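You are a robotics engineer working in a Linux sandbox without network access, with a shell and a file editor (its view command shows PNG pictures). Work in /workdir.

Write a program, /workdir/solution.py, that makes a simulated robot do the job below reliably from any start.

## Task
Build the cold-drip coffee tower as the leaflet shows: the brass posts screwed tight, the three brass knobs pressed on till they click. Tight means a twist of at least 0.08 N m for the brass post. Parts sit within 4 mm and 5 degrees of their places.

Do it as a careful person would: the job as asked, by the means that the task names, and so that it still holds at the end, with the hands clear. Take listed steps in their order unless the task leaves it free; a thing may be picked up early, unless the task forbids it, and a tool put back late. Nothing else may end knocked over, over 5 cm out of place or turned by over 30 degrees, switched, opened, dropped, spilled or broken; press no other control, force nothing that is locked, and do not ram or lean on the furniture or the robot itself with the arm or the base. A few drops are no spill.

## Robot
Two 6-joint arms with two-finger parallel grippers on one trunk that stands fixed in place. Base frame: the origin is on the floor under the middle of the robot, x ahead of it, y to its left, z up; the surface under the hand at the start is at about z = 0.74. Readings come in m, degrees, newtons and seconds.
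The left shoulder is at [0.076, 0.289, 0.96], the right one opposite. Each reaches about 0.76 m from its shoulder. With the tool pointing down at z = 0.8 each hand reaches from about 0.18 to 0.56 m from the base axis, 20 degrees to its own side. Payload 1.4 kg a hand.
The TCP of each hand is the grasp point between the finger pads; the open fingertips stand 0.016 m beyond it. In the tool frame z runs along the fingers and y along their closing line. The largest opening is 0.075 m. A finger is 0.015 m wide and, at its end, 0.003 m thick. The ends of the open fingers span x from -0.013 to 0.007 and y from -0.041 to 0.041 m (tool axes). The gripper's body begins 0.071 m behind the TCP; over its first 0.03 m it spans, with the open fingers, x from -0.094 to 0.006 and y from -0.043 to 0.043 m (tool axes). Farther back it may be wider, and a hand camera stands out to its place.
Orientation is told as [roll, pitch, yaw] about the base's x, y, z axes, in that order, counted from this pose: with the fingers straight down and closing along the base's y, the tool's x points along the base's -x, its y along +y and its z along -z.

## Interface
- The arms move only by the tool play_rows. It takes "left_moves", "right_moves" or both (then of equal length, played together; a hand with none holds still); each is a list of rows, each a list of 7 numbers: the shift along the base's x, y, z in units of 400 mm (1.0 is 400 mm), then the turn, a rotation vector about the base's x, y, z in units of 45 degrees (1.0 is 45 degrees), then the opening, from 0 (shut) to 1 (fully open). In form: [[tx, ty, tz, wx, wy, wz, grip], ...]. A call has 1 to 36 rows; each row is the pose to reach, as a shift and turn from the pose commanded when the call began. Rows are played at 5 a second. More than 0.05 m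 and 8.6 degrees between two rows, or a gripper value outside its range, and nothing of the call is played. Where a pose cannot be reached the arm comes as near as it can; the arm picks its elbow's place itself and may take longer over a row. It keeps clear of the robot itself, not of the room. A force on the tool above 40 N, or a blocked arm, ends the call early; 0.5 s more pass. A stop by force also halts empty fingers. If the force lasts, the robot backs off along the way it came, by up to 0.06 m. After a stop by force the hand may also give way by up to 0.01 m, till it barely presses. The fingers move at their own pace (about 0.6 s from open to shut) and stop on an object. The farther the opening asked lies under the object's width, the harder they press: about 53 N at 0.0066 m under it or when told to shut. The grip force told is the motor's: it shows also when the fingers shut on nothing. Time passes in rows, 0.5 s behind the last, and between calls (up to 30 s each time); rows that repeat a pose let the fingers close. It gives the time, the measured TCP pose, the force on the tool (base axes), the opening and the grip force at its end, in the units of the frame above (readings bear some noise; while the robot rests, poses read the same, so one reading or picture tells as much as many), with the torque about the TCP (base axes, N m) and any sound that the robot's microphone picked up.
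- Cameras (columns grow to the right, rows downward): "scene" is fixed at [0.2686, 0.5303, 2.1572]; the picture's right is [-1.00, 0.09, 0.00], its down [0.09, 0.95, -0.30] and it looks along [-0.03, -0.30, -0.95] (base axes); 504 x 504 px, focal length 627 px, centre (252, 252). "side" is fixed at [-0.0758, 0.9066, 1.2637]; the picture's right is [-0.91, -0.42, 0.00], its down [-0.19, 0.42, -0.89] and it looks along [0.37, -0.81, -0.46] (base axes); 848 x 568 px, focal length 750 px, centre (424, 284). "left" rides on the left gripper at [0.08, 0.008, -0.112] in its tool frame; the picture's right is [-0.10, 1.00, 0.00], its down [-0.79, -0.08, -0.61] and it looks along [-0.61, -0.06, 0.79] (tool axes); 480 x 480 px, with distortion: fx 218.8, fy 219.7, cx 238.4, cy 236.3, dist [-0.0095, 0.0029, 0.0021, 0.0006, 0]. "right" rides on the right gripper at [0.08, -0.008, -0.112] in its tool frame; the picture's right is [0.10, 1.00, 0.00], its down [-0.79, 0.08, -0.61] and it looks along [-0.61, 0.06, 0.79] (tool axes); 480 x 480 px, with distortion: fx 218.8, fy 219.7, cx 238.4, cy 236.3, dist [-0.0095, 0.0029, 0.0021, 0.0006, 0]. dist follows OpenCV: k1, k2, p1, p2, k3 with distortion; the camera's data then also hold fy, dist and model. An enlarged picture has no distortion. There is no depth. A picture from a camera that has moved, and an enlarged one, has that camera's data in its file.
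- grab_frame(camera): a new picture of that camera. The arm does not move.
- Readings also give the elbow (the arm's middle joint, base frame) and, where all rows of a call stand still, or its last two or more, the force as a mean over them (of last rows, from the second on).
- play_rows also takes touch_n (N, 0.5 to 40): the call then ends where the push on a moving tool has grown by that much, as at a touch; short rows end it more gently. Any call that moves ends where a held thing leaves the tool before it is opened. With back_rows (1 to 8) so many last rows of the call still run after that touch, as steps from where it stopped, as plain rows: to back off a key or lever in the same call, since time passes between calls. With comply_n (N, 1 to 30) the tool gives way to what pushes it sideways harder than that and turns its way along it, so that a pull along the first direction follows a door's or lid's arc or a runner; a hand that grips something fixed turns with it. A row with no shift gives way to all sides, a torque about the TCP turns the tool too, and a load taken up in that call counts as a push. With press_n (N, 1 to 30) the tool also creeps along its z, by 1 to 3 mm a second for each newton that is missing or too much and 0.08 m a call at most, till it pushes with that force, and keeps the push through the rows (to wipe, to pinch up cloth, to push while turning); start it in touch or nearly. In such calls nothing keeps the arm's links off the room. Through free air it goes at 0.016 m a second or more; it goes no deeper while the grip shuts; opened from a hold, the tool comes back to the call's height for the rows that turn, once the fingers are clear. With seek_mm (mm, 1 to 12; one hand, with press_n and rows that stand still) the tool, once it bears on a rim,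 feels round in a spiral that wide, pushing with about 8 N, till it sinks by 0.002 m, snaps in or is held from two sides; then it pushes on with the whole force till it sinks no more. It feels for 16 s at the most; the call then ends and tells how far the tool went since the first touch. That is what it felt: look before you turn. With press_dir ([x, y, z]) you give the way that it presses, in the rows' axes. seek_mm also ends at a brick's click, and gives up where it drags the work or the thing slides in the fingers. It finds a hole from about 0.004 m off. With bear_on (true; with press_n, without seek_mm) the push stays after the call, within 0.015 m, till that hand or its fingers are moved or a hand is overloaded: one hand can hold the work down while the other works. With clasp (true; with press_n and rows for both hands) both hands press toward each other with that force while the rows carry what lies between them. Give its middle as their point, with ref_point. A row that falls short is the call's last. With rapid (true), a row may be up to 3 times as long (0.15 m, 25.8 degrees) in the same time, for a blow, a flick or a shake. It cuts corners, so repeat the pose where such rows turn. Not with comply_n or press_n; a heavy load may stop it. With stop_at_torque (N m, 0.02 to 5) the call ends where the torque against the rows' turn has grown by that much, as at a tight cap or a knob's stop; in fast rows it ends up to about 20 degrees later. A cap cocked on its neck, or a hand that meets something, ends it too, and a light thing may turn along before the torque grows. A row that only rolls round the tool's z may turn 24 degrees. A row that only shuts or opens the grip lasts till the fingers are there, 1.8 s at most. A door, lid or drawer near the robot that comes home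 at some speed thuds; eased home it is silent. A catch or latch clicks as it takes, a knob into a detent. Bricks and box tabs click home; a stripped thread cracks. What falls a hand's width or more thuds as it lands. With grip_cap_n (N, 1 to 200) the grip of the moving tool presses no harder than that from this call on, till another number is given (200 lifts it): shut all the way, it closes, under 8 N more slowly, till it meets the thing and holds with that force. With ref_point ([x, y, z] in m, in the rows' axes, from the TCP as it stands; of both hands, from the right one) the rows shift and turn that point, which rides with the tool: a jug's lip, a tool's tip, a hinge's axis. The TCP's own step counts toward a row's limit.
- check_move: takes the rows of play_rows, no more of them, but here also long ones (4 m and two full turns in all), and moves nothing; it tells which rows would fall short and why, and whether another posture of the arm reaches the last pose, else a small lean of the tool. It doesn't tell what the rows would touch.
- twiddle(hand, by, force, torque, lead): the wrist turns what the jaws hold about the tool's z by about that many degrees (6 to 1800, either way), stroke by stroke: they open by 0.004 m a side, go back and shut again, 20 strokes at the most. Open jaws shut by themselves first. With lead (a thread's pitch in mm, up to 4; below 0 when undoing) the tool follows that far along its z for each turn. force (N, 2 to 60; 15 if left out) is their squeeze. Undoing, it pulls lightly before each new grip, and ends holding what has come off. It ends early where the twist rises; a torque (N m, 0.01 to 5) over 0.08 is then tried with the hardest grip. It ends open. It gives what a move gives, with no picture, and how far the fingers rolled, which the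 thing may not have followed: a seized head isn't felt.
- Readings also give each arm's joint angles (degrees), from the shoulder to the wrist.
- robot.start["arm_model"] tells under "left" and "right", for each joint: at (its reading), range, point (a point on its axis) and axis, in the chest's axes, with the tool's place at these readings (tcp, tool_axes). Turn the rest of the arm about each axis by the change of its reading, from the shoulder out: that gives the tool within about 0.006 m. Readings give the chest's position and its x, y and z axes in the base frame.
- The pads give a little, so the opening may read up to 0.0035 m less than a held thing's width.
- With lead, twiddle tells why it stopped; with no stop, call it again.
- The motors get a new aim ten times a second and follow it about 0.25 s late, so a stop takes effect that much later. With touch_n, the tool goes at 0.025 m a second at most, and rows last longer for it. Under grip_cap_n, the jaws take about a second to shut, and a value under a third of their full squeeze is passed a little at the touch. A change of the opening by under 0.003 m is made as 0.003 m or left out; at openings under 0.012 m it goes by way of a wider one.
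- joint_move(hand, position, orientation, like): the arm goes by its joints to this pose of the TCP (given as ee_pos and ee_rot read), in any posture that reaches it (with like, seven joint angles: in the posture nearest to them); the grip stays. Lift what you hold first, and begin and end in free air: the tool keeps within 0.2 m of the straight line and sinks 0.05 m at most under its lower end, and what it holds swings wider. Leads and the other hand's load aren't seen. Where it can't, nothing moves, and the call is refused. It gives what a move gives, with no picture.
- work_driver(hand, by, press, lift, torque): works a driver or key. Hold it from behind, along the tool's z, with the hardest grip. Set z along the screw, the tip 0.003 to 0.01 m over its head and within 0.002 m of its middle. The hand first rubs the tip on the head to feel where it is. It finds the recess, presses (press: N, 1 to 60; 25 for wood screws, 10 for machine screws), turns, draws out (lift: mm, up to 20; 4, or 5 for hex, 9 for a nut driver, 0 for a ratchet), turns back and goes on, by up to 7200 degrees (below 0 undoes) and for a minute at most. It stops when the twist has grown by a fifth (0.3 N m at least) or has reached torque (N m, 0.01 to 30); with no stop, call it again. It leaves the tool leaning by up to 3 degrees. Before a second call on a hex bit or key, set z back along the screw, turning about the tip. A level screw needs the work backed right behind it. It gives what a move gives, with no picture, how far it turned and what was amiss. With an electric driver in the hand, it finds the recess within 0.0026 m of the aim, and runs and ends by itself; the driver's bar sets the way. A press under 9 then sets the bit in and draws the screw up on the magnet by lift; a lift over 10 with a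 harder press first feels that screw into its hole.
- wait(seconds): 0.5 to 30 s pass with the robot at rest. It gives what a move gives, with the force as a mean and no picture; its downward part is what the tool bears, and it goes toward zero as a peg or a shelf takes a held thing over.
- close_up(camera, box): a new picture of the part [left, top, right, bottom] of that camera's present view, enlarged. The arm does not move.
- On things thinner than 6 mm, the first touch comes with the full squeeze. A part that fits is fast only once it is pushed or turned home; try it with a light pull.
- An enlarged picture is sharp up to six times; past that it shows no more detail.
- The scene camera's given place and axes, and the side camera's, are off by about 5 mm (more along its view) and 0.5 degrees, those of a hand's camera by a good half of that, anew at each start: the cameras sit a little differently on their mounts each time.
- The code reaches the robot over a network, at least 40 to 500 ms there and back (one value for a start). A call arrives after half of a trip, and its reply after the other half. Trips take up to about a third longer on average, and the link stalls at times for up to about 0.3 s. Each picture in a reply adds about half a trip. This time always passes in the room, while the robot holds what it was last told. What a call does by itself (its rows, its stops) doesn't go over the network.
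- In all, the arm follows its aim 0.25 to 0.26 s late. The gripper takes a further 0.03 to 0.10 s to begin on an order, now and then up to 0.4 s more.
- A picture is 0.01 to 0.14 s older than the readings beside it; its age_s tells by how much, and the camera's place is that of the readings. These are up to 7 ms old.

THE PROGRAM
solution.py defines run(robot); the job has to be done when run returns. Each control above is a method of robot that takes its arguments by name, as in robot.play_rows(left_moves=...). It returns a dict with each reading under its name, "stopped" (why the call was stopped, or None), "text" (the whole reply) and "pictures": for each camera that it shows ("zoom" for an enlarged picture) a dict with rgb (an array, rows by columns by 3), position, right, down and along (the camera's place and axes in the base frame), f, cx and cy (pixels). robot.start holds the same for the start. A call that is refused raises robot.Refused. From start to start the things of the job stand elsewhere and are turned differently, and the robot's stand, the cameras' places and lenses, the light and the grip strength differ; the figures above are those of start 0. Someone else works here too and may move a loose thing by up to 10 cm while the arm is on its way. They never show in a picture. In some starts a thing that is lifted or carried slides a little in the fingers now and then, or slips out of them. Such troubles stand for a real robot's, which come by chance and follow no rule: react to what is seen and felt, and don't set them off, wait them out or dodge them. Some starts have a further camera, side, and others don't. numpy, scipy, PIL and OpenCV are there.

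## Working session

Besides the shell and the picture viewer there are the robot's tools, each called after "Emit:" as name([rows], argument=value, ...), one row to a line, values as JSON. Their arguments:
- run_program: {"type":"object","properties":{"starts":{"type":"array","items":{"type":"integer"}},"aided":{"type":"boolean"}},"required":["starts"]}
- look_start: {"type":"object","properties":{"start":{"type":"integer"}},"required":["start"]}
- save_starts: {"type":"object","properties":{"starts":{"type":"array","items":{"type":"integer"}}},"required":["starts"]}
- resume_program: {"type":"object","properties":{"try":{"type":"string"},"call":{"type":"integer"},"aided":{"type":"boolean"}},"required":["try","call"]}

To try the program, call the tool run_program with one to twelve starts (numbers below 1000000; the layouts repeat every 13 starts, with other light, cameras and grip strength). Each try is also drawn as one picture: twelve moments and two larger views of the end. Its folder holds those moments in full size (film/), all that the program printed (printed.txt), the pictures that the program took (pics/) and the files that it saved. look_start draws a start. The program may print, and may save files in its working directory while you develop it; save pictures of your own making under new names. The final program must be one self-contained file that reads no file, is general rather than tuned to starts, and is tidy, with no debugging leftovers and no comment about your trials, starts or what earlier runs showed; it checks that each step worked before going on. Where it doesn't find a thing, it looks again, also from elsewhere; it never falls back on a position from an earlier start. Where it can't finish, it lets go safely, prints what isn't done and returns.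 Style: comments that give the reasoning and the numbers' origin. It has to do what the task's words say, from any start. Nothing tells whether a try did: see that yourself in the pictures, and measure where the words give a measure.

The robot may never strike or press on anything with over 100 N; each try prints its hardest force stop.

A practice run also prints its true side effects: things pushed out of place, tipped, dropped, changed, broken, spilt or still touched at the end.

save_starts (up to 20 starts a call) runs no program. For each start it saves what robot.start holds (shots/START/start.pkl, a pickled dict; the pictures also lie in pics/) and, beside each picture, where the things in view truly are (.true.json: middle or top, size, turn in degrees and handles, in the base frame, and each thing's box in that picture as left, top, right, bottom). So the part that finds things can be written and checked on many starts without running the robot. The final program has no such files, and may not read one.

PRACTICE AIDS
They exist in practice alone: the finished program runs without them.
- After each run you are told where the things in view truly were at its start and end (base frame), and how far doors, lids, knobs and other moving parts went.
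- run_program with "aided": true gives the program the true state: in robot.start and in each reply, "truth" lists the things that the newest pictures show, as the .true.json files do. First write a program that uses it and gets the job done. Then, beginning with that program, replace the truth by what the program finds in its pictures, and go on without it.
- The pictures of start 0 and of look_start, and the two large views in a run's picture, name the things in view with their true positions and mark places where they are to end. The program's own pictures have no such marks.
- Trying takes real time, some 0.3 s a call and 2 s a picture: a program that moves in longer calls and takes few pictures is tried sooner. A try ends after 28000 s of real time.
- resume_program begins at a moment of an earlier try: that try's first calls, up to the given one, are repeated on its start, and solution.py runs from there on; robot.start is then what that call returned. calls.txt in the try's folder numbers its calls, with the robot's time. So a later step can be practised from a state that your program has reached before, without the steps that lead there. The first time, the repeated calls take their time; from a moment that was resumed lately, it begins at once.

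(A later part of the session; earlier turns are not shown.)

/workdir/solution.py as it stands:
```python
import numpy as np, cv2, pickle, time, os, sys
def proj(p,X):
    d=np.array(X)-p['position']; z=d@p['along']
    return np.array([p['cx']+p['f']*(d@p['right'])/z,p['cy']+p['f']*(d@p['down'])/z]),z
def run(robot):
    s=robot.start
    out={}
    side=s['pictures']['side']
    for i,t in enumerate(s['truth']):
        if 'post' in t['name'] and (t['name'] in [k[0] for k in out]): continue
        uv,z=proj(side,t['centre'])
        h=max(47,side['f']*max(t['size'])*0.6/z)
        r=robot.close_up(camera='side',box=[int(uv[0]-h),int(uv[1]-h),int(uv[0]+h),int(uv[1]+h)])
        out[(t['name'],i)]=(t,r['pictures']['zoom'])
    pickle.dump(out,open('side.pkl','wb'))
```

View /workdir/pics/a.png

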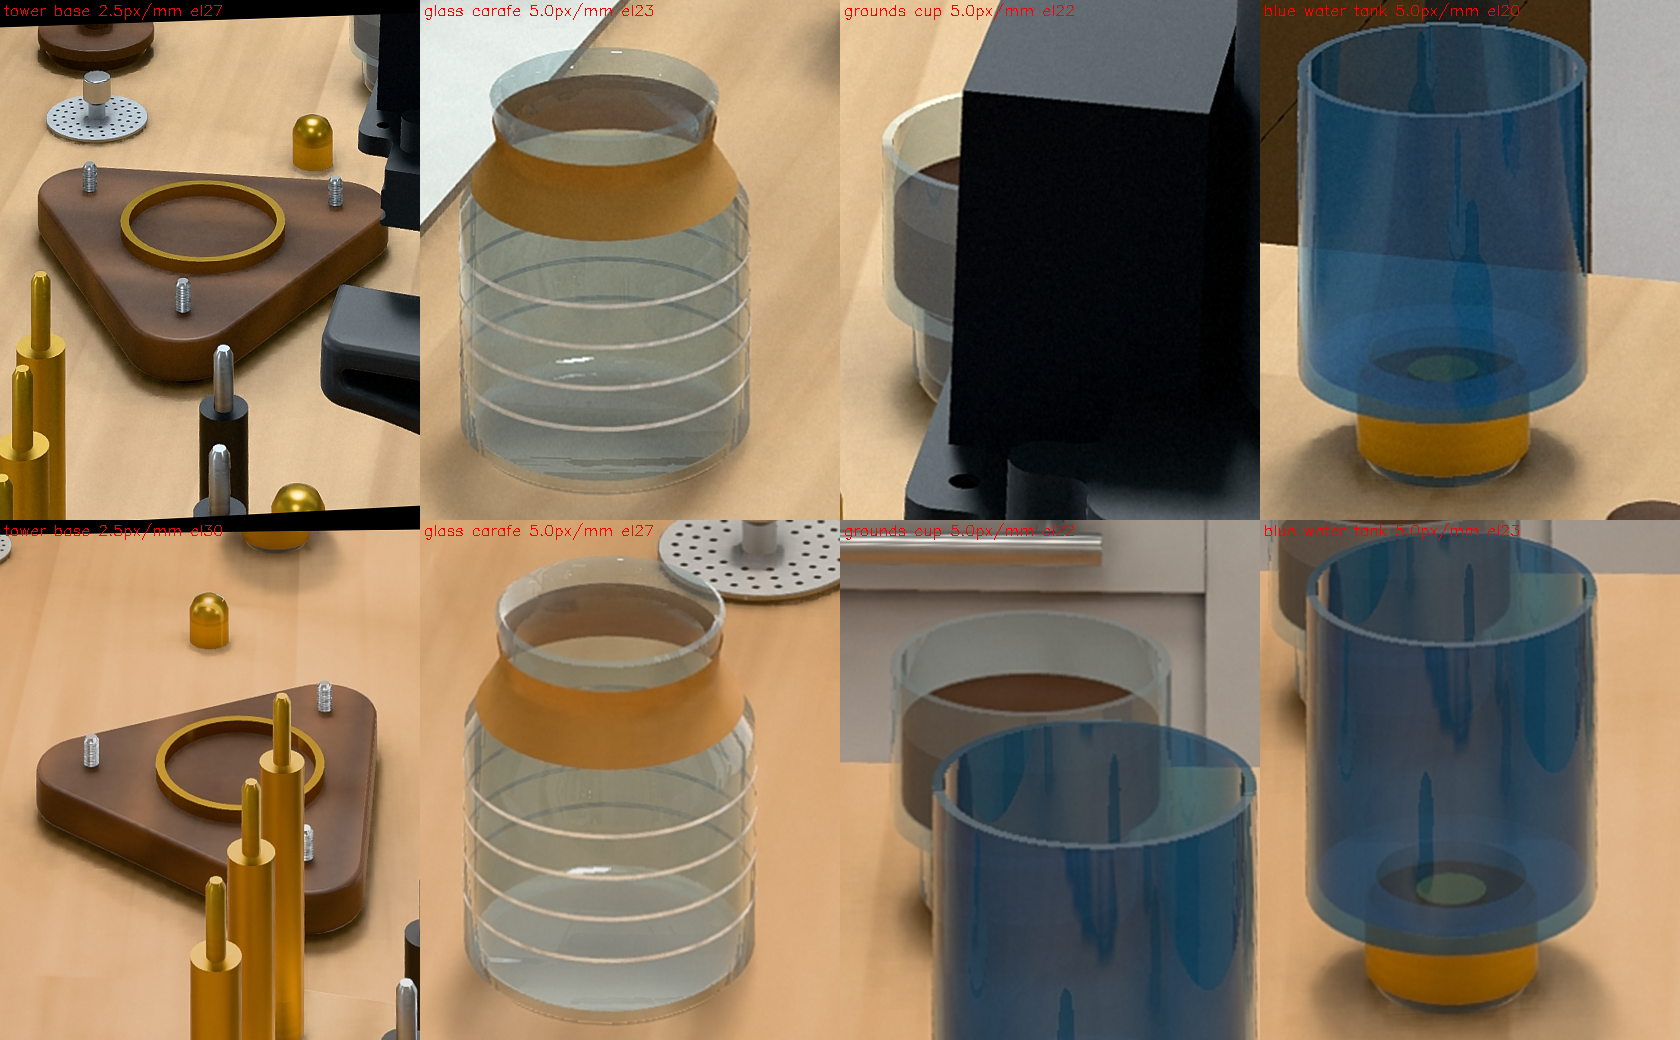

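```bash
mkdir -p /workdir/dev && cd /workdir/dev && cat > kin0.py <<'EOF'
import numpy as np, cv2, pickle, time, os, sys
from scipy.spatial.transform import Rotation as Rot
DOWN=np.diag([-1.,1,-1])
def rotv(v): return cv2.Rodrigues(np.asarray(v,float))[0]
def vrot(R): return Rot.from_matrix(R).as_rotvec()
def pose(R,p):
    T=np.eye(4);T[:3,:3]=R;T[:3,3]=p;return T
def inv(T): return pose(T[:3,:3].T,-T[:3,:3].T@T[:3,3])
def rpy(a): return Rot.from_euler('xyz',a,degrees=True).as_matrix()@DOWN
def torpy(R): return Rot.from_matrix(R@DOWN).as_euler('xyz',degrees=True)
def toolR(yaw,tilt): return rotv([0,0,yaw])@rotv([0,-tilt,0])@DOWN
J=[0,1,3,4,5,6]
class Kin:
    def __init__(s,start,side):
        m=start['arm_model'][side]; c=np.array(start['chest position'])
        s.at=np.radians(m['at'])[J]; s.rng=np.radians(m['range'])[J]
        s.pt=np.array(m['point'])[J]+c; s.ax=np.array(m['axis'],float)[J]; s.ax/=np.linalg.norm(s.ax,axis=1)[:,None]
        u,_,vt=np.linalg.svd(np.array(m['tool_axes']).T)
        s.T0=pose(u@vt,np.array(m['tcp'])+c)
    def fk(s,q,full=False):
        R=np.eye(3);p=np.zeros(3);A=[];P=[]
        for i in range(6):
            A.append(R@s.ax[i]);P.append(R@s.pt[i]+p)
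            r=rotv(s.ax[i]*(q[i]-s.at[i])); p=p+R@(s.pt[i]-r@s.pt[i]); R=R@r
        T=pose(R,p)@s.T0
        if not full: return T
        A=np.array(A);P=np.array(P)
        return T,np.vstack([np.cross(A,T[:3,3]-P).T,A.T]),A,P
    def ik(s,T,q,margin=0.0):
        q=np.array(q,float)
        for _ in range(40):
            F,Jm,_,_=s.fk(q,True)
            e=np.r_[T[:3,3]-F[:3,3],vrot(T[:3,:3]@F[:3,:3].T)]
            if np.abs(e).max()<1e-5: return q,True
            d=np.linalg.solve(Jm.T@Jm+1e-5*np.eye(6),Jm.T@e)
            q=np.clip(q+d*min(1,0.5/np.abs(d).max()),s.rng[:,0]+margin,s.rng[:,1]-margin)
        return q,False
def readT(r,side): return pose(rpy(r[side+'_ee_rot']),r[side+'_ee_pos'])
def readq(r,side): return np.radians(r[side+'_joint angles'])[J]
def proj(p,X):
    d=np.array(X)-p['position']; z=d@p['along']
    return np.stack([p['cx']+p['f']*(d@p['right'])/z,p['cy']+p.get('fy',p['f'])*(d@p['down'])/z],-1),z
EOF
cat > exp1.py <<'EOF'
def run(robot):
    s=robot.start
    base=[t for t in s['truth'] if t['name']=='tower base'][0]
    B=np.array(base['centre'])
    rng=np.random.default_rng(1)
    log=[];fr=[]
    for side,sg in (('left',1),('right',-1)):
        robot.joint_move(hand=side,position=[0.2,sg*0.55,0.96],orientation=[0,0,sg*55])
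    for side,sg in (('left',1),('right',-1)):
        K=Kin(s,side); n=0; q=K.at
        p=s['pictures'][side]
        M=inv(readT(s,side))@pose(np.c_[p['right'],p['down'],p['along']],p['position'])
        rad=np.arctan2(B[1]-sg*0.3,B[0]-0.06)
        for _ in range(5000):
            R=toolR(rad+rng.uniform(-1.5,1.5),rng.uniform(-0.15,0.6))@rotv([rng.uniform(-.2,.2),0,0])
            Rc=R@M[:3,:3]
            d=np.array([rng.uniform(-.5,.5),rng.uniform(-.6,-.35),1]);d/=np.linalg.norm(d)
            C=B-Rc@d*rng.uniform(0.2,0.38)
            T=pose(Rc,C)@inv(M)
            if T[2,3]<0.90 or C[2]<0.93 or T[0,3]>B[0]+0.06: continue
            q1,ok=K.ik(T,K.at,0.06)
            if not ok or q1[2]<0.4: continue
            try: r=robot.joint_move(hand=side,position=list(T[:3,3]),orientation=list(torpy(T[:3,:3])))
            except robot.Refused as e:
                print('refused',e); continue
            r=robot.wait(seconds=0.5)
            uv,z=proj(dict(p,position=C,right=Rc[:,0],down=Rc[:,1],along=Rc[:,2]),B)
            h=219*0.115/z
            r2=robot.close_up(camera=side,box=[int(max(0,uv[0]-h)),int(max(0,uv[1]-h)),int(min(480,uv[0]+h)),int(min(480,uv[1]+h))])
            log.append(dict(side=side,qc=q1,T=T,r={k:v for k,v in r.items() if k not in('pictures','truth')},pic=r2['pictures']['zoom']))
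            n+=1
            if n>=30: break
        # friction staircase
        T=pose(toolR(rad,0.2),[B[0]-0.06,B[1]+sg*0.03,0.92]); q0,ok=K.ik(T,K.at)
        r=robot.joint_move(hand=side,position=list(T[:3,3]),orientation=list(torpy(T[:3,:3])))
        fr.append((side,q0,r['time'],readq(r,side),readT(r,side),r[side+'_wrist_force']))
        for a in [3,3,3,2.5,2,1.5,1,.5,0,-.5,-1,-1,-1,-1,-.8,-.6,-.4,-.2,0,.2,.4,.6,.8,1,1.2,1.4,1.6]:
            qc=q0+np.radians(a)*np.array([1,-1,1,1,1,1]); T1=K.fk(qc)
            row=list((T1[:3,3]-T[:3,3])/0.4)+list(vrot(T1[:3,:3]@T[:3,:3].T)/(np.pi/4))+[1]
            rows=[row] if a!=3 else [[x/2 for x in row[:6]]+[1],row]
            r=robot.play_rows(**{side+'_moves':rows}); T=T1
            fr.append((side,qc,r['time'],readq(r,side),readT(r,side),r[side+'_wrist_force']))
        robot.joint_move(hand=side,position=[0.2,sg*0.55,0.96],orientation=[0,0,sg*55])
    pickle.dump(dict(start=s,log=log,fr=fr),open('exp1.pkl','wb'))
EOF
cat kin0.py exp1.py > ../solution.py
```

```text
(no output)
```

Emit:
run_program(starts=[4,6,15], aided=true)

```text
start 4: the program ran to its end; ended at 219 s after 240 calls; force stops 0; side effects: none; picture: runs/005_start4/film.png
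truly, at the start (base frame, m): tower base middle [0.41, -0.037, 0.754], turned 9.0 degrees; black post middle [0.385, 0.211, 0.799], turned -113.0 degrees; black post middle [0.365, 0.163, 0.799], turned -113.0 degrees; black post middle [0.345, 0.115, 0.799], turned -113.0 degrees; dark shelf middle [0.605, 0.134, 0.745], turned -74.0 degrees; pale shelf middle [0.598, 0.325, 0.745], turned 95.0 degrees; glass carafe middle [0.579, -0.439, 0.774], turned 22.0 degrees; grounds cup middle [0.484, -0.19, 0.764], turned -79.0 degrees; drip screen middle [0.612, -0.166, 0.75], turned 146.0 degrees; blue water tank middle [0.544, -0.289, 0.779], turned -135.0 degrees; tank lid middle [0.425, -0.291, 0.755], turned -19.0 degrees; brass post middle [0.437, 0.189, 0.81], turned -113.0 degrees; brass knob middle [0.586, -0.027, 0.75], turned 61.0 degrees; brass post middle [0.417, 0.141, 0.81], turned -113.0 degrees; brass knob middle [0.452, -0.436, 0.75], turned 18.0 degrees; brass post middle [0.397, 0.093, 0.81], turned -113.0 degrees
truly, at the end (base frame, m): tower base middle [0.41, -0.037, 0.754], turned 9.0 degrees; black post middle [0.385, 0.211, 0.799], turned -113.0 degrees; black post middle [0.365, 0.163, 0.799], turned -113.0 degrees; black post middle [0.345, 0.115, 0.799], turned -113.0 degrees; dark shelf middle [0.605, 0.134, 0.745], turned -74.0 degrees; pale shelf middle [0.598, 0.325, 0.745], turned 95.0 degrees; glass carafe middle [0.579, -0.439, 0.774], turned 22.0 degrees; grounds cup middle [0.484, -0.19, 0.764], turned -79.0 degrees; drip screen middle [0.612, -0.166, 0.75], turned 146.0 degrees; blue water tank middle [0.544, -0.289, 0.779], turned -135.0 degrees; tank lid middle [0.425, -0.291, 0.755], turned -19.0 degrees; brass post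 middle [0.437, 0.189, 0.81], turned -113.0 degrees; brass knob middle [0.586, -0.027, 0.75], turned 61.0 degrees; brass post middle [0.417, 0.141, 0.81], turned -113.0 degrees; brass knob middle [0.452, -0.436, 0.75], turned 18.0 degrees; brass post middle [0.397, 0.093, 0.81], turned -113.0 degrees

start 6: the program ran to its end; ended at 230 s after 240 calls; force stops 0; side effects: none; picture: runs/005_start6/film.png
truly, at the start (base frame, m): tower base middle [0.375, -0.078, 0.754], turned 131.0 degrees; black post middle [0.267, 0.24, 0.799], turned -89.0 degrees; black post middle [0.268, 0.188, 0.799], turned -89.0 degrees; black post middle [0.27, 0.136, 0.799], turned -89.0 degrees; dark shelf middle [0.429, 0.194, 0.745], turned -84.0 degrees; pale shelf middle [0.479, 0.362, 0.745], turned 4.0 degrees; glass carafe middle [0.553, -0.186, 0.774], turned -82.0 degrees; grounds cup middle [0.519, -0.29, 0.764], turned 40.0 degrees; drip screen middle [0.526, -0.008, 0.75], turned -154.0 degrees; blue water tank middle [0.457, -0.414, 0.779], turned -23.0 degrees; tank lid middle [0.325, -0.329, 0.755], turned -68.0 degrees; brass post middle [0.323, 0.241, 0.81], turned -89.0 degrees; brass knob middle [0.403, 0.071, 0.75], turned -85.0 degrees; brass post middle [0.324, 0.189, 0.81], turned -89.0 degrees; brass knob middle [0.435, -0.305, 0.75], turned -13.0 degrees; brass post middle [0.326, 0.137, 0.81], turned -89.0 degrees
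truly, at the end (base frame, m): tower base middle [0.375, -0.078, 0.754], turned 131.0 degrees; black post middle [0.267, 0.24, 0.799], turned -89.0 degrees; black post middle [0.268, 0.188, 0.799], turned -89.0 degrees; black post middle [0.27, 0.136, 0.799], turned -89.0 degrees; dark shelf middle [0.429, 0.194, 0.745], turned -84.0 degrees; pale shelf middle [0.479, 0.362, 0.745], turned 4.0 degrees; glass carafe middle [0.553, -0.186, 0.774], turned -82.0 degrees; grounds cup middle [0.519, -0.29, 0.764], turned 40.0 degrees; drip screen middle [0.526, -0.008, 0.75], turned -154.0 degrees; blue water tank middle [0.457, -0.414, 0.779], turned -23.0 degrees; tank lid middle [0.325, -0.329, 0.755], turned -68.0 degrees; brass post middle [0.323, 0.241, 0.81], turned -89.0 degrees; brass knob middle [0.403, 0.071, 0.75], turned -85.0 degrees; brass post middle [0.324, 0.189, 0.81], turned -89.0 degrees; brass knob middle [0.435, -0.305, 0.75], turned -13.0 degrees; brass post middle [0.326, 0.137, 0.81], turned -89.0 degrees

start 15: the program ran to its end; ended at 236 s after 240 calls; force stops 0; side effects: none; picture: runs/005_start15/film.png
truly, at the start (base frame, m): tower base middle [0.434, -0.037, 0.754], turned 67.0 degrees; black post middle [0.346, 0.254, 0.799], turned -115.0 degrees; black post middle [0.324, 0.207, 0.799], turned -115.0 degrees; black post middle [0.302, 0.16, 0.799], turned -115.0 degrees; dark shelf middle [0.549, 0.176, 0.745], turned 171.0 degrees; pale shelf middle [0.534, 0.347, 0.745], turned 148.0 degrees; glass carafe middle [0.34, -0.352, 0.774], turned 107.0 degrees; grounds cup middle [0.477, -0.201, 0.764], turned -159.0 degrees; drip screen middle [0.344, -0.197, 0.75], turned 87.0 degrees; blue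 water tank middle [0.574, -0.249, 0.779], turned -180.0 degrees; tank lid middle [0.512, -0.378, 0.755], turned 84.0 degrees; brass post middle [0.397, 0.23, 0.81], turned -115.0 degrees; brass knob middle [0.582, -0.065, 0.75], turned -3.0 degrees; brass post middle [0.375, 0.183, 0.81], turned -115.0 degrees; brass knob middle [0.294, -0.086, 0.75], turned 71.0 degrees; brass post middle [0.352, 0.136, 0.81], turned -115.0 degrees
truly, at the end (base frame, m): tower base middle [0.434, -0.037, 0.754], turned 67.0 degrees; black post middle [0.346, 0.254, 0.799], turned -115.0 degrees; black post middle [0.324, 0.207, 0.799], turned -115.0 degrees; black post middle [0.302, 0.16, 0.799], turned -115.0 degrees; dark shelf middle [0.549, 0.176, 0.745], turned 171.0 degrees; pale shelf middle [0.534, 0.347, 0.745], turned 148.0 degrees; glass carafe middle [0.34, -0.352, 0.774], turned 107.0 degrees; grounds cup middle [0.477, -0.201, 0.764], turned -159.0 degrees; drip screen middle [0.344, -0.197, 0.75], turned 87.0 degrees; blue water tank middle [0.574, -0.249, 0.779], turned -180.0 degrees; tank lid middle [0.512, -0.378, 0.755], turned 84.0 degrees; brass post middle [0.397, 0.23, 0.81], turned -115.0 degrees; brass knob middle [0.582, -0.065, 0.75], turned -3.0 degrees; brass post middle [0.375, 0.183, 0.81], turned -115.0 degrees; brass knob middle [0.294, -0.086, 0.75], turned 71.0 degrees; brass post middle [0.352, 0.136, 0.81], turned -115.0 degrees
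```

```bash
cd /workdir/dev; cat > an1.py <<'EOF'
from kin0 import *
np.set_printoptions(precision=2,suppress=True,linewidth=200)
for st in (4,6,15):
    D=pickle.load(open(f'../runs/005_start{st}/exp1.pkl','rb'))
    for side in ('left','right'):
        K=Kin(D['start'],side)
        L=[l for l in D['log'] if l['side']==side]
        e=[];lag=[];Ms=[]
        for a,b in zip(L,L[1:]):
            q=readq(b['r'],side);T=readT(b['r'],side);F=K.fk(q)
            e.append(np.r_[(T[:3,3]-F[:3,3])*1000,np.degrees(vrot(T[:3,:3]@F[:3,:3].T))])
            lag.append(np.r_[np.degrees(b['qc']-q),np.sign(b['qc']-readq(a['r'],side))])
            p=b['pic'];M=inv(T)@pose(np.c_[p['right'],p['down'],p['along']],p['position']);Ms.append(np.r_[M[:3,3]*1000,np.degrees(vrot(M[:3,:3]))])
        lag=np.array(lag)
        print(st,side,'fk err',np.std(e,0),'lag+',np.array([lag[lag[:,6+j]>0,j].mean() for j in range(6)]),'lag-',np.array([lag[lag[:,6+j]<0,j].mean() for j in range(6)]),'sd',np.array([lag[lag[:,6+j]<0,j].std() for j in range(6)]))
        if st==4: print('   M',np.mean(Ms,0),np.std(Ms,0))
    if st==4:
        F=[f for f in D['fr'] if f[0]=='right']; q0=F[0][1]; sg=np.array([1,-1,1,1,1,1])
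        for f in F: print(f[2],np.degrees(f[1]-q0)[0].round(2),np.degrees(f[3]-q0)*sg,f[5])
EOF
python3 an1.py
```

```text
4 left fk err [0.18 0.18 0.29 0.05 0.05 0.05] lag+ [0.2  0.52 0.41 0.2  0.45 0.4 ] lag- [-0.17 -0.76 -0.44 -0.31 -0.35 -0.38] sd [0.09 0.14 0.69 0.32 0.3  0.09]
   M [  79.96    7.33 -111.69  -28.43  -31.37   91.8 ] [0.54 0.22 0.24 0.05 0.04 0.03]
4 right fk err [0.21 0.2  0.21 0.05 0.04 0.03] lag+ [0.23 0.71 0.51 0.46 0.37 0.45] lag- [-0.22 -0.66 -0.71 -0.45 -0.48 -0.41] sd [0.15 0.18 0.36 0.22 0.2  0.11]
   M [  80.12   -8.23 -111.44  -30.59  -27.73   81.14] [0.28 0.19 0.15 0.03 0.04 0.03]
193.0 0.0 [-0.24  0.7   0.67 -0.42 -0.36 -0.18] [-3.5, -4.0, -1.5]
194.1 3.0 [2.86 2.5  2.67 2.48 2.34 2.72] [4.7, 2.7, 0.0]
195.1 3.0 [2.86 2.5  2.67 2.48 2.34 2.72] [4.3, 2.6, 0.7]
196.2 3.0 [2.86 2.5  2.67 2.48 2.34 2.72] [2.5, 2.2, 0.8]
197.0 2.5 [2.56 2.5  2.77 2.38 2.34 2.62] [2.5, 3.8, 0.8]
197.9 2.0 [2.46 2.4  2.47 2.38 2.24 2.42] [-4.1, -2.7, -1.0]
198.7 1.5 [1.96 2.4  2.37 1.78 1.84 2.12] [-2.9, -1.0, -1.0]
199.6 1.0 [1.26 1.7  1.47 1.18 1.34 1.22] [-0.4, 1.2, 0.5]
200.4 0.5 [0.66 1.2  1.17 1.08 0.74 0.82] [-4.6, -2.9, -1.0]
201.3 0.0 [0.26 0.7  0.57 0.38 0.24 0.22] [-2.3, -1.1, -0.1]
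202.1 -0.5 [-0.24  0.5   0.37 -0.22 -0.16 -0.08] [-3.3, -1.2, -0.3]
202.9 -1.0 [-0.74 -0.    0.07 -0.82 -0.66 -0.88] [-3.2, -2.1, 0.9]
203.8 -1.0 [-0.74 -0.    0.07 -0.82 -0.66 -0.88] [-2.8, -1.1, -0.2]
204.6 -1.0 [-0.74 -0.    0.07 -0.82 -0.66 -0.88] [-4.3, -2.9, 0.0]
205.5 -1.0 [-0.74 -0.    0.07 -0.82 -0.66 -0.88] [-3.3, -1.0, 0.4]
206.3 -0.8 [-0.54 -0.2  -0.13 -0.82 -0.56 -0.78] [-0.8, -0.5, 0.2]
207.2 -0.6 [-0.54 -0.2  -0.23 -0.82 -0.56 -0.78] [-0.7, -0.6, 0.6]
208.0 -0.4 [-0.44 -0.2  -0.23 -0.82 -0.56 -0.78] [1.4, 0.4, -0.5]
208.9 -0.2 [-0.44 -0.2  -0.23 -0.52 -0.46 -0.48] [0.7, -0.2, 0.1]
209.7 0.0 [-0.34 -0.2  -0.03 -0.52 -0.46 -0.28] [5.2, 3.8, 1.3]
210.6 0.2 [-0.14 -0.2   0.17 -0.52 -0.26 -0.28] [4.7, 3.7, 0.0]
211.4 0.4 [ 0.16 -0.1   0.37 -0.32 -0.06  0.22] [1.3, 0.9, 0.7]
212.3 0.6 [ 0.26 -0.1   0.37  0.28  0.14  0.22] [2.4, 1.0, -0.9]
213.1 0.8 [0.46 0.3  0.67 0.28 0.14 0.32] [4.4, 3.3, 0.3]
214.0 1.0 [0.76 0.3  0.67 0.88 0.64 0.82] [3.8, 3.3, 0.7]
214.8 1.2 [0.96 0.5  0.67 1.08 0.84 0.92] [0.2, -1.4, -0.9]
215.7 1.4 [1.06 0.6  0.87 1.18 0.84 1.02] [3.8, 2.2, 0.9]
216.5 1.6 [1.26 1.1  1.27 1.18 0.84 1.22] [4.7, 2.0, 1.1]
6 left fk err [0.28 0.22 0.29 0.05 0.05 0.05] lag+ [0.17 0.63 0.59 0.35 0.5  0.42] lag- [-0.12 -0.81 -0.6  -0.36 -0.39 -0.33] sd [0.09 0.13 0.3  0.14 0.17 0.08]
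6 right fk err [0.25 0.18 0.25 0.05 0.05 0.05] lag+ [0.22 0.67 0.67 0.38 0.46 0.38] lag- [-0.19 -0.71 -0.71 -0.44 -0.4  -0.45] sd [0.1  0.15 0.3  0.2  0.16 0.15]
15 left fk err [0.23 0.2  0.28 0.05 0.05 0.05] lag+ [0.22 0.66 0.73 0.32 0.35 0.32] lag- [-0.19 -0.82 -0.49 -0.54 -0.37 -0.28] sd [0.12 0.19 0.34 0.23 0.2  0.11]
15 right fk err [0.19 0.19 0.28 0.04 0.05 0.06] lag+ [0.09 0.7  0.6  0.39 0.36 0.31] lag- [-0.15 -0.74 -0.61 -0.43 -0.32 -0.27] sd [0.09 0.16 0.34 0.22 0.17 0.14]
```

```bash
cd /workdir/dev; cat > vis0.py <<'EOF'
from kin0 import *
from scipy.spatial import ConvexHull
PITCH_R=0.060
CORNERS=PITCH_R*np.array([[np.cos(a),np.sin(a),0] for a in np.radians([0,120,240])])
def apply(T,P): return P@T[:3,:3].T+T[:3,3]
def step(d): return pose(rotv(d[3:]),d[:3])
def offset(A,B):
    D=inv(A)@B; return np.r_[D[:3,3],vrot(D[:3,:3])]
def ring(r,z,n=None):
    n=n or int(np.clip(r*2*np.pi/0.002,12,72))
    a=(np.arange(n)+.5)*2*np.pi/n; c,s=np.cos(a),np.sin(a)
    return np.c_[r*c,r*s,np.full(n,z)],np.c_[-s,c,0*a]
def triangle(r):
    P,N=[],[]
    for k in range(3):
        a=np.radians(120*k+np.linspace(-55,55,14)); n=np.c_[np.cos(a),np.sin(a),0*a]
        P.append(CORNERS[k]+r*n);N.append(n)
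        a=np.radians(120*k+60); n=np.array([np.cos(a),np.sin(a),0]); t=np.linspace(0.01,0.99,30)[:,None]
        P.append(CORNERS[k]*(1-t)+CORNERS[(k+1)%3]*t+r*n);N.append(np.tile(n,(30,1)))
    return np.vstack(P),np.vstack(N)
class Shape:
    def __init__(s): s.rims=[];s.walls=[];s.solids=[];s.rounds=[]
    def rim(s,r,z,at=(0,0,0),w=1):
        P,D=ring(r,z); s.rims.append((P+at,D,w)); return s
    def wall(s,r0,z0,r1,z1,at=(0,0,0),w=1,solid=True):
        if w: s.walls.append((np.array(at,float),r0,z0,r1,z1,w))
        if solid: s.solids.append(ConvexHull(np.vstack([ring(r0,z0,12)[0],ring(r1,z1,12)[0]])+at).equations)
        return s
    def plate(s,r,z0,z1,b):
        P,N=triangle(r-b); s.rounds.append((P,N,z0+b,z1-b,b))
        s.solids.append(ConvexHull(np.vstack([P[::4]+[0,0,z0+b/2],P[::4]+[0,0,z1-b/2]])).equations); return s
    def edges(s,eye):
        out=[(P,D,np.full(len(P),w)) for P,D,w in s.rims]
        for at,r0,z0,r1,z1,w in s.walls:
            e=eye-at; k=(r1-r0)/(z1-z0); c=(r0+k*(e[2]-z0))/np.hypot(e[0],e[1])
            if abs(c)>0.98: continue
            n=max(2,int((z1-z0)/0.002)); t=((np.arange(n)+.5)/n)[:,None]
            for sg in(-1,1):
                a=np.arctan2(e[1],e[0])+sg*np.arccos(c); u=np.array([np.cos(a),np.sin(a),0])
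                A=at+r0*u+[0,0,z0];B=at+r1*u+[0,0,z1]
                out.append((A+(B-A)*t,np.tile((B-A)/np.linalg.norm(B-A),(n,1)),np.full(n,w)))
        for P,N,z0,z1,b in s.rounds:
            v=eye-P-[0,0,z1]; h=(v*N).sum(1); L=np.hypot(h,v[:,2]); near=h>0
            sg=np.where(near,-1,1)
            Q=P+b*(N*(v[:,2]/L)[:,None]); Q[:,2]=np.where(near,z0,z1)-b*h/L
            out.append((Q,np.c_[-N[:,1],N[:,0],0*h],np.where(near,0.5,1)))
        return [np.concatenate(x) for x in zip(*out)]
def hidden(P,eye,solids,margin=-0.0003):
    out=np.zeros(len(P),bool); V=eye-P
    for E in solids:
        a=P@E[:,:3].T+E[:,3]-margin; b=V@E[:,:3].T
        t=-a/np.where(np.abs(b)<1e-12,1e-12,b)
        out|=np.where(b<0,t,0).max(1)<np.where(b>=0,t,1).min(1)
    return out
class View:
    def __init__(s,pic):
        s.pic=pic; s.rgb=pic['rgb']; s.img=cv2.GaussianBlur(s.rgb.astype('f4'),(0,0),0.8)
        s.f=np.array([pic['f'],pic.get('fy',pic['f'])]); s.c=np.array([pic['cx'],pic['cy']])-0.5
        u,_,vt=np.linalg.svd(np.c_[pic['right'],pic['down'],pic['along']]); s.told=pose(u@vt,pic['position'])
        s.dist=pic.get('dist')
    def px(s,X):
        u=X[...,:2]/np.maximum(X[...,2:],1e-3)
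        if s.dist is not None:
            k1,k2,p1,p2,_=s.dist; x,y=u[...,0],u[...,1]; r=np.minimum(x*x+y*y,4)
            u=u*(1+k1*r+k2*r*r)[...,None]+np.stack([2*p1*x*y+p2*(r+2*x*x),p1*(r+2*y*y)+2*p2*x*y],-1)
        return u*s.f+s.c
    def inside(s,u,m=3):
        h,w=s.rgb.shape[:2]; return (u[...,0]>m)&(u[...,1]>m)&(u[...,0]<w-1-m)&(u[...,1]<h-1-m)
    def at(s,u):
        return cv2.remap(s.img,u[...,0].astype('f4'),u[...,1].astype('f4'),cv2.INTER_LINEAR,borderMode=cv2.BORDER_REPLICATE)
def visible(view,shape,T,block=()):
    P,D,W=shape.edges(inv(T)[:3,3]); X=apply(T,P)
    ok=view.inside(view.px(X))&(X[:,2]>0.02)&~hidden(P,inv(T)[:3,3],shape.solids)
    for solids,S,m in block: ok&=~hidden(apply(inv(S),X),inv(S)[:3,3],solids,m)
    return P[ok],D[ok],W[ok]
def normals(view,T,P,D):
    u=view.px(apply(T,P)); t=view.px(apply(T,P+1e-4*D))-u; t/=np.linalg.norm(t,axis=1,keepdims=True)+1e-12
    return u,t,t[:,::-1]*[-1,1]
def profile(view,u,t,n,reach):
    k=np.arange(-reach-2,reach+3)
    line=u[:,None]+k[None,:,None]*n[:,None]
    I=sum(view.at(line+a*t[:,None]) for a in(-2,0,2))/3
    d=I[:,2:]-I[:,:-2]; m=d.mean(-1,keepdims=True)
    g=np.sqrt(m[...,0]**2+4*((d-m)**2).mean(-1))
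    return k[1:-1],g,I[:,1:-1].mean(-1)
def refine(view,shape,T,sig,block=(),spans=(3,2,1,.6,.4),prior=None):
    T0=T if prior is None else prior; Pi=np.diag(1/np.asarray(sig,float)**2)
    for span in spans:
        P,D,W=visible(view,shape,T,block)
        if len(P)<10: return T,np.zeros((6,6)),0,None
        u,t,n=normals(view,T,P,D); X=apply(T,P); ppm=view.f[0]/X[:,2]/1000
        sp=np.maximum(span*ppm,1.5)
        k,g,lum=profile(view,u,t,n,int(min(2*sp.max(),40))+1)
        a,b,c=g[:,:-2],g[:,1:-1],g[:,2:]
        st=b/(lum[:,1:-1]+40); st=st/(st+0.08)
        pos=k[1:-1]+np.clip(.5*(a-c)/np.minimum(a-2*b+c,-1e-6),-.5,.5)
        sc=np.where((b>=a)&(b>c),st,0)*np.exp(-.5*(pos/sp[:,None])**2)
        i=sc.argmax(1);j=np.arange(len(P)); tgt=u+n*pos[j,i][:,None]; w0=W*np.where(sc[j,i]>0,st[j,i],0)**2
        for it in range(4):
            u=view.px(apply(T,P)); r=((tgt-u)*n).sum(1)
            Jm=np.stack([((view.px(apply(T@step(e*1e-5),P))-u)*n).sum(1)/1e-5 for e in np.eye(6)],1)
            s2=(0.15*ppm)**2+0.4**2
            w=w0/(1+(r/(sp*0.5))**2)**2/s2/4
            H=Jm.T@(Jm*w[:,None]); T=T@step(np.linalg.solve(H+Pi,Jm.T@(w*r)-Pi@offset(T0,T)))
    good=np.where(sc[j,i]>0,st[j,i],0)*np.exp(-.5*(r/np.maximum(0.3*ppm,1))**2)
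    return T,H,(good*W).sum()/W.sum(),dict(P=P,u=u,r=r/ppm,w=w0,tgt=tgt,good=good)
def sweep(view,shape,T,reach,block=()):
    P,D,W=visible(view,shape,T,block); u,t,n=normals(view,T,P,D)
    ppm=view.f[0]/T[2,3]; R=int(reach*ppm); stp=max(1,int(0.0006*ppm))
    h,w=view.rgb.shape[:2]
    I=cv2.GaussianBlur(np.log(view.img+30),(0,0),0.6*stp)
    m=I.mean(-1,keepdims=True); I=m+2*(I-m)
    gx=cv2.Sobel(I,-1,1,0)*stp/8;gy=cv2.Sobel(I,-1,0,1)*stp/8
    nb=8; ang=np.rint(np.arctan2(n[:,1],n[:,0])/np.pi*nb).astype(int)%nb
    S=np.zeros((2*(R//stp)+1,)*2,'f4'); R=R//stp*stp
    for b in range(nb):
        c,s=np.cos(b*np.pi/nb),np.sin(b*np.pi/nb)
        al=np.sqrt(((gx*c+gy*s)**2).mean(-1));ac=np.sqrt(((gy*c-gx*s)**2).mean(-1))
        g=np.maximum(al-ac,0); g=np.pad(g/(g+0.03),R)
        for (x,y),ww in zip(np.rint(u[ang==b]).astype(int),W[ang==b]): S+=ww*g[y:y+2*R+1:stp,x:x+2*R+1:stp]
    y,x=np.unravel_index(S.argmax(),S.shape); d=(np.array([x,y])*stp-R)/view.f
    v=T[:3,3]/T[2,3]; v2=v+[*d,0]; v/=np.linalg.norm(v);v2/=np.linalg.norm(v2)
    return pose(rotv(np.cross(v,v2)),[0,0,0])@T,S.max()/W.sum()
def draw(view,info,k=1):
    im=cv2.resize(view.rgb[:,:,::-1],None,fx=k,fy=k,interpolation=cv2.INTER_CUBIC)
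    for u,g in zip(info['u'],info['good']):
        cv2.circle(im,tuple(np.rint(((u+.5)*k-.5)*4).astype(int)),3,(0,255,0) if g>.3 else (0,0,255),-1,cv2.LINE_AA,2)
    return im
def base_shape(top=0.018,ro=0.033,ri=0.030,rh=0.004,b=0.002,r=0.022):
    s=Shape().plate(r,0,top,b).rim(ro,top+rh).rim(ri,top+rh)
    for c in CORNERS: s.wall(.003,top,.003,top+.009,c)
    return s
EOF
cat > an2.py <<'EOF'
from vis0 import *
np.set_printoptions(precision=2,suppress=True,linewidth=200)
D=pickle.load(open('../runs/005_start4/exp1.pkl','rb'))
b=[t for t in D['start']['truth'] if t['name']=='tower base'][0]
ims=[]
S=base_shape()
for l in D['log'][:60:10]:
    v=View(l['pic']); best=None
    for dy in (0,30,60,90):
        R=rotv([0,0,np.radians(b['yaw']+dy)]); B=pose(R,np.r_[b['centre'][:2],0.74]-R@[0.015,0,0])
        T,sc=sweep(v,S,inv(v.told)@B,0.03)
        if best is None or sc>best[1]: best=(T,sc,dy,B)
    T,H,q,info=refine(v,S,best[0],[.02,.02,.02,.1,.1,.1],spans=(5,3,2,1,.6,.4))
    print(best[1:3],q,offset(best[3],v.told@T)*[1e3,1e3,1e3,57.3,57.3,57.3],np.sqrt(np.diag(np.linalg.inv(H)))*[1e3,1e3,1e3,57.3,57.3,57.3])
    ims.append(draw(v,info))
cv2.imwrite('../pics/a.png',np.vstack([np.hstack(ims[:3]),np.hstack(ims[3:])]))
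EOF
time python3 an2.py
```

```text
(np.float64(0.6257181803385417), 90) 0.594558156999042 [ 20.82   7.87 -11.93   3.46  -4.96   0.42] [0.22 0.17 0.3  0.17 0.2  0.13]
(np.float64(0.5766947575546734), 90) 0.5844328421452634 [ 31.78   8.57 -11.72   2.81  -5.19   0.66] [0.25 0.17 0.39 0.19 0.22 0.13]
(np.float64(0.5467084078670232), 90) 0.5723264827016064 [24.49 -9.6   6.19  1.19 -4.81  0.37] [0.19 0.44 0.42 0.17 0.16 0.15]
(np.float64(0.46169817489785775), 90) 0.634965879435617 [15.78 -4.98 -1.49 -0.46 -3.24  4.11] [0.12 0.08 0.27 0.37 0.27 0.12]
(np.float64(0.563285272240182), 90) 0.571148985156318 [26.6  -0.8   8.82 -0.58 -1.72  4.78] [0.12 0.56 0.44 0.16 0.15 0.14]
(np.float64(0.5169105392070453), 90) 0.44449167716018156 [24.3   0.34  0.84 -1.87 -3.72  4.73] [0.09 0.44 0.45 0.2  0.21 0.15]
real	0m3.506s
user	0m3.120s
sys	0m0.487s
```

View /workdir/pics/a.png

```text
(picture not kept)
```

```bash
cd /workdir/dev; ls; cat > shapefit.py <<'EOF'
from vis0 import *
np.set_printoptions(precision=2,suppress=True,linewidth=200)
def fit_params(make,par,items,sig,rounds=3,spans=(1.5,1,.6),free=None):
    """items: list of [view,T,block]; alternate pose refinement and a joint Gauss-Newton step on the dimensions"""
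    names=free or list(par)
    for rd in range(rounds):
        A=np.eye(len(names))/0.003**2; g=np.zeros(len(names)); S=make(**par); qs=[]
        for it in items:
            v,T,block=it[:3]
            T,H,q,info=refine(v,S,T,sig,block,spans=spans); it[1]=T; qs.append(q)
            if info is None: continue
            eye=inv(T)[:3,3]; P0,D0,W0=S.edges(eye)
            idx=np.linalg.norm(info['P'][:,None]-P0[None],axis=2).argmin(1)
            u,t,n=normals(v,T,P0[idx],D0[idx]); r=((info['tgt']-u)*n).sum(1)
            Jp=np.stack([((v.px(apply(T@step(e*1e-5),P0[idx]))-u)*n).sum(1)/1e-5 for e in np.eye(6)],1)
            cols=[]
            for k in names:
                P1=make(**dict(par,**{k:par[k]+1e-7})).edges(eye)[0]
                cols.append(((v.px(apply(T,P1[idx]))-u)*n).sum(1)/1e-7 if len(P1)==len(P0) else 0*r)
            Js=np.stack(cols,1); w=info['w']
            Hi=np.linalg.inv(Jp.T@(Jp*w[:,None])+np.diag(1/np.array(sig)**2)); C=Js.T@(Jp*w[:,None])
            A+=Js.T@(Js*w[:,None])-C@Hi@C.T; g+=Js.T@(w*r)-C@Hi@(Jp.T@(w*r))
        d=np.linalg.solve(A,g)
        for k,x in zip(names,d): par[k]+=x
        print({k:round(float(par[k])*1000,2) for k in par},'q',round(np.mean(qs),3),'sd',np.sqrt(np.diag(np.linalg.inv(A)))*1000)
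    return par
EOF
cat > an3.py <<'EOF'
from shapefit import *
def mk(top,ro,ri,rz,b,r,sr):
    s=Shape().plate(r,0.018-top,0.018,b).rim(ro,rz).rim(ri,rz)
    for c in CORNERS: s.wall(sr,.0195,sr,.0265,c)
    return s
par=dict(top=.018,ro=.0345,ri=.0305,rz=.022,b=.002,r=.022,sr=.003)
items=[]
for st in (4,6,15):
  D=pickle.load(open(f'../runs/005_start{st}/exp1.pkl','rb'))
  b=[t for t in D['start']['truth'] if t['name']=='tower base'][0]
  S=mk(**par)
  for l in D['log'][::2]:
    v=View(l['pic'])
    B=pose(rotv([0,0,np.radians(b['yaw']+90)]),np.r_[b['centre'][:2],0.74]); B=B@step(np.array([-.015,0,0,0,0,0]))
    T,sc=sweep(v,S,inv(v.told)@B,0.04)
    T,H,q,info=refine(v,S,T,[.02,.02,.02,.1,.1,.1],spans=(5,3,2,1,.6,.4))
    if q>0.45: items.append([v,T,()])
print(len(items))
par=fit_params(mk,par,items,[.02,.02,.02,.1,.1,.1],rounds=5)
EOF
time python3 an3.py
```

```text
an1.py
an2.py
exp1.py
kin0.py
vis0.py
89
{'top': 10.96, 'ro': 33.8, 'ri': 30.2, 'rz': 25.5, 'b': -2.36, 'r': 21.76, 'sr': 2.86} q 0.626 sd [0.32 0.01 0.01 0.15 0.27 0.03 0.01]
{'top': 10.04, 'ro': 33.52, 'ri': 30.11, 'rz': 24.67, 'b': -1.08, 'r': 21.64, 'sr': 2.88} q 0.659 sd [2.92 0.01 0.01 0.43 0.62 0.03 0.01]
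{'top': 16.9, 'ro': 33.51, 'ri': 30.06, 'rz': 21.94, 'b': 3.08, 'r': 21.82, 'sr': 2.95} q 0.713 sd [0.41 0.01 0.01 0.19 0.31 0.03 0.01]
{'top': 18.82, 'ro': 33.59, 'ri': 30.08, 'rz': 21.2, 'b': 4.09, 'r': 21.92, 'sr': 2.96} q 0.69 sd [0.33 0.01 0.01 0.16 0.27 0.03 0.01]
{'top': 19.89, 'ro': 33.6, 'ri': 30.05, 'rz': 20.79, 'b': 4.75, 'r': 21.92, 'sr': 2.92} q 0.709 sd [0.33 0.01 0.01 0.16 0.27 0.03 0.01]
real	0m24.026s
user	0m21.523s
sys	0m2.132s
```

```bash
cd /workdir/dev; cat > an4.py <<'EOF'
from shapefit import *
from scipy.optimize import least_squares
def mk(top,ro,ri,rz,b,r,sr):
    s=Shape().plate(r,0.018-top,0.018,b).rim(ro,rz).rim(ri,rz)
    for c in CORNERS: s.wall(sr,.0195,sr,.0265,c,w=2)
    e=s.edges
    def edges(eye):
        P,D,W=e(eye); W=np.where(W==0.5,1e-3,W); return P,D,W
    s.edges=edges
    return s
par=dict(top=.018,ro=.0335,ri=.030,rz=.022,b=.002,r=.022,sr=.003)
items=[]
for st in (4,6,15):
  D=pickle.load(open(f'../runs/005_start{st}/exp1.pkl','rb'))
  b=[t for t in D['start']['truth'] if t['name']=='tower base'][0]
  S=mk(**par)
  for l in D['log']:
    v=View(l['pic'])
    B=pose(rotv([0,0,np.radians(b['yaw']+90)]),np.r_[b['centre'][:2],0.74]); B=B@step(np.array([-.015,0,0,0,0,0]))
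    T,sc=sweep(v,S,inv(v.told)@B,0.04)
    T,H,q,info=refine(v,S,T,[.02,.02,.02,.1,.1,.1],spans=(5,3,2,1,.6,.4))
    if q>0.5: items.append([v,T,(),st,l,B])
print(len(items))
par=fit_params(mk,par,items[::2],[.02,.02,.02,.1,.1,.1],rounds=4,free=['ro','ri','rz','b','sr'])
S=mk(**par);out=[]
for v,T,_,st,l,B in items:
    T,H,q,info=refine(v,S,T,[.02,.02,.02,.1,.1,.1],spans=(2,1,.6,.4))
    out.append(dict(st=st,side=l['side'],T=T,H=H,q=q,told=v.told,r=l['r'],qc=l['qc'],B=B))
pickle.dump(out,open('poses1.pkl','wb'))
print(np.percentile([o['q'] for o in out],[0,10,50,90]))
EOF
time python3 an4.py
```

```text
141
{'top': 18.0, 'ro': 33.56, 'ri': 30.01, 'rz': 22.23, 'b': 3.37, 'r': 22.0, 'sr': 2.95} q 0.728 sd [0.01 0.01 0.17 0.26 0.01]
{'top': 18.0, 'ro': 33.56, 'ri': 30.01, 'rz': 22.32, 'b': 3.31, 'r': 22.0, 'sr': 2.95} q 0.788 sd [0.01 0.01 0.18 0.26 0.01]
{'top': 18.0, 'ro': 33.56, 'ri': 30.01, 'rz': 22.41, 'b': 3.21, 'r': 22.0, 'sr': 2.94} q 0.788 sd [0.01 0.01 0.18 0.26 0.01]
{'top': 18.0, 'ro': 33.56, 'ri': 30.01, 'rz': 22.48, 'b': 3.12, 'r': 22.0, 'sr': 2.95} q 0.788 sd [0.01 0.01 0.18 0.26 0.01]
[0.47 0.76 0.81 0.83]
real	0m35.408s
user	0m31.529s
sys	0m3.783s
```

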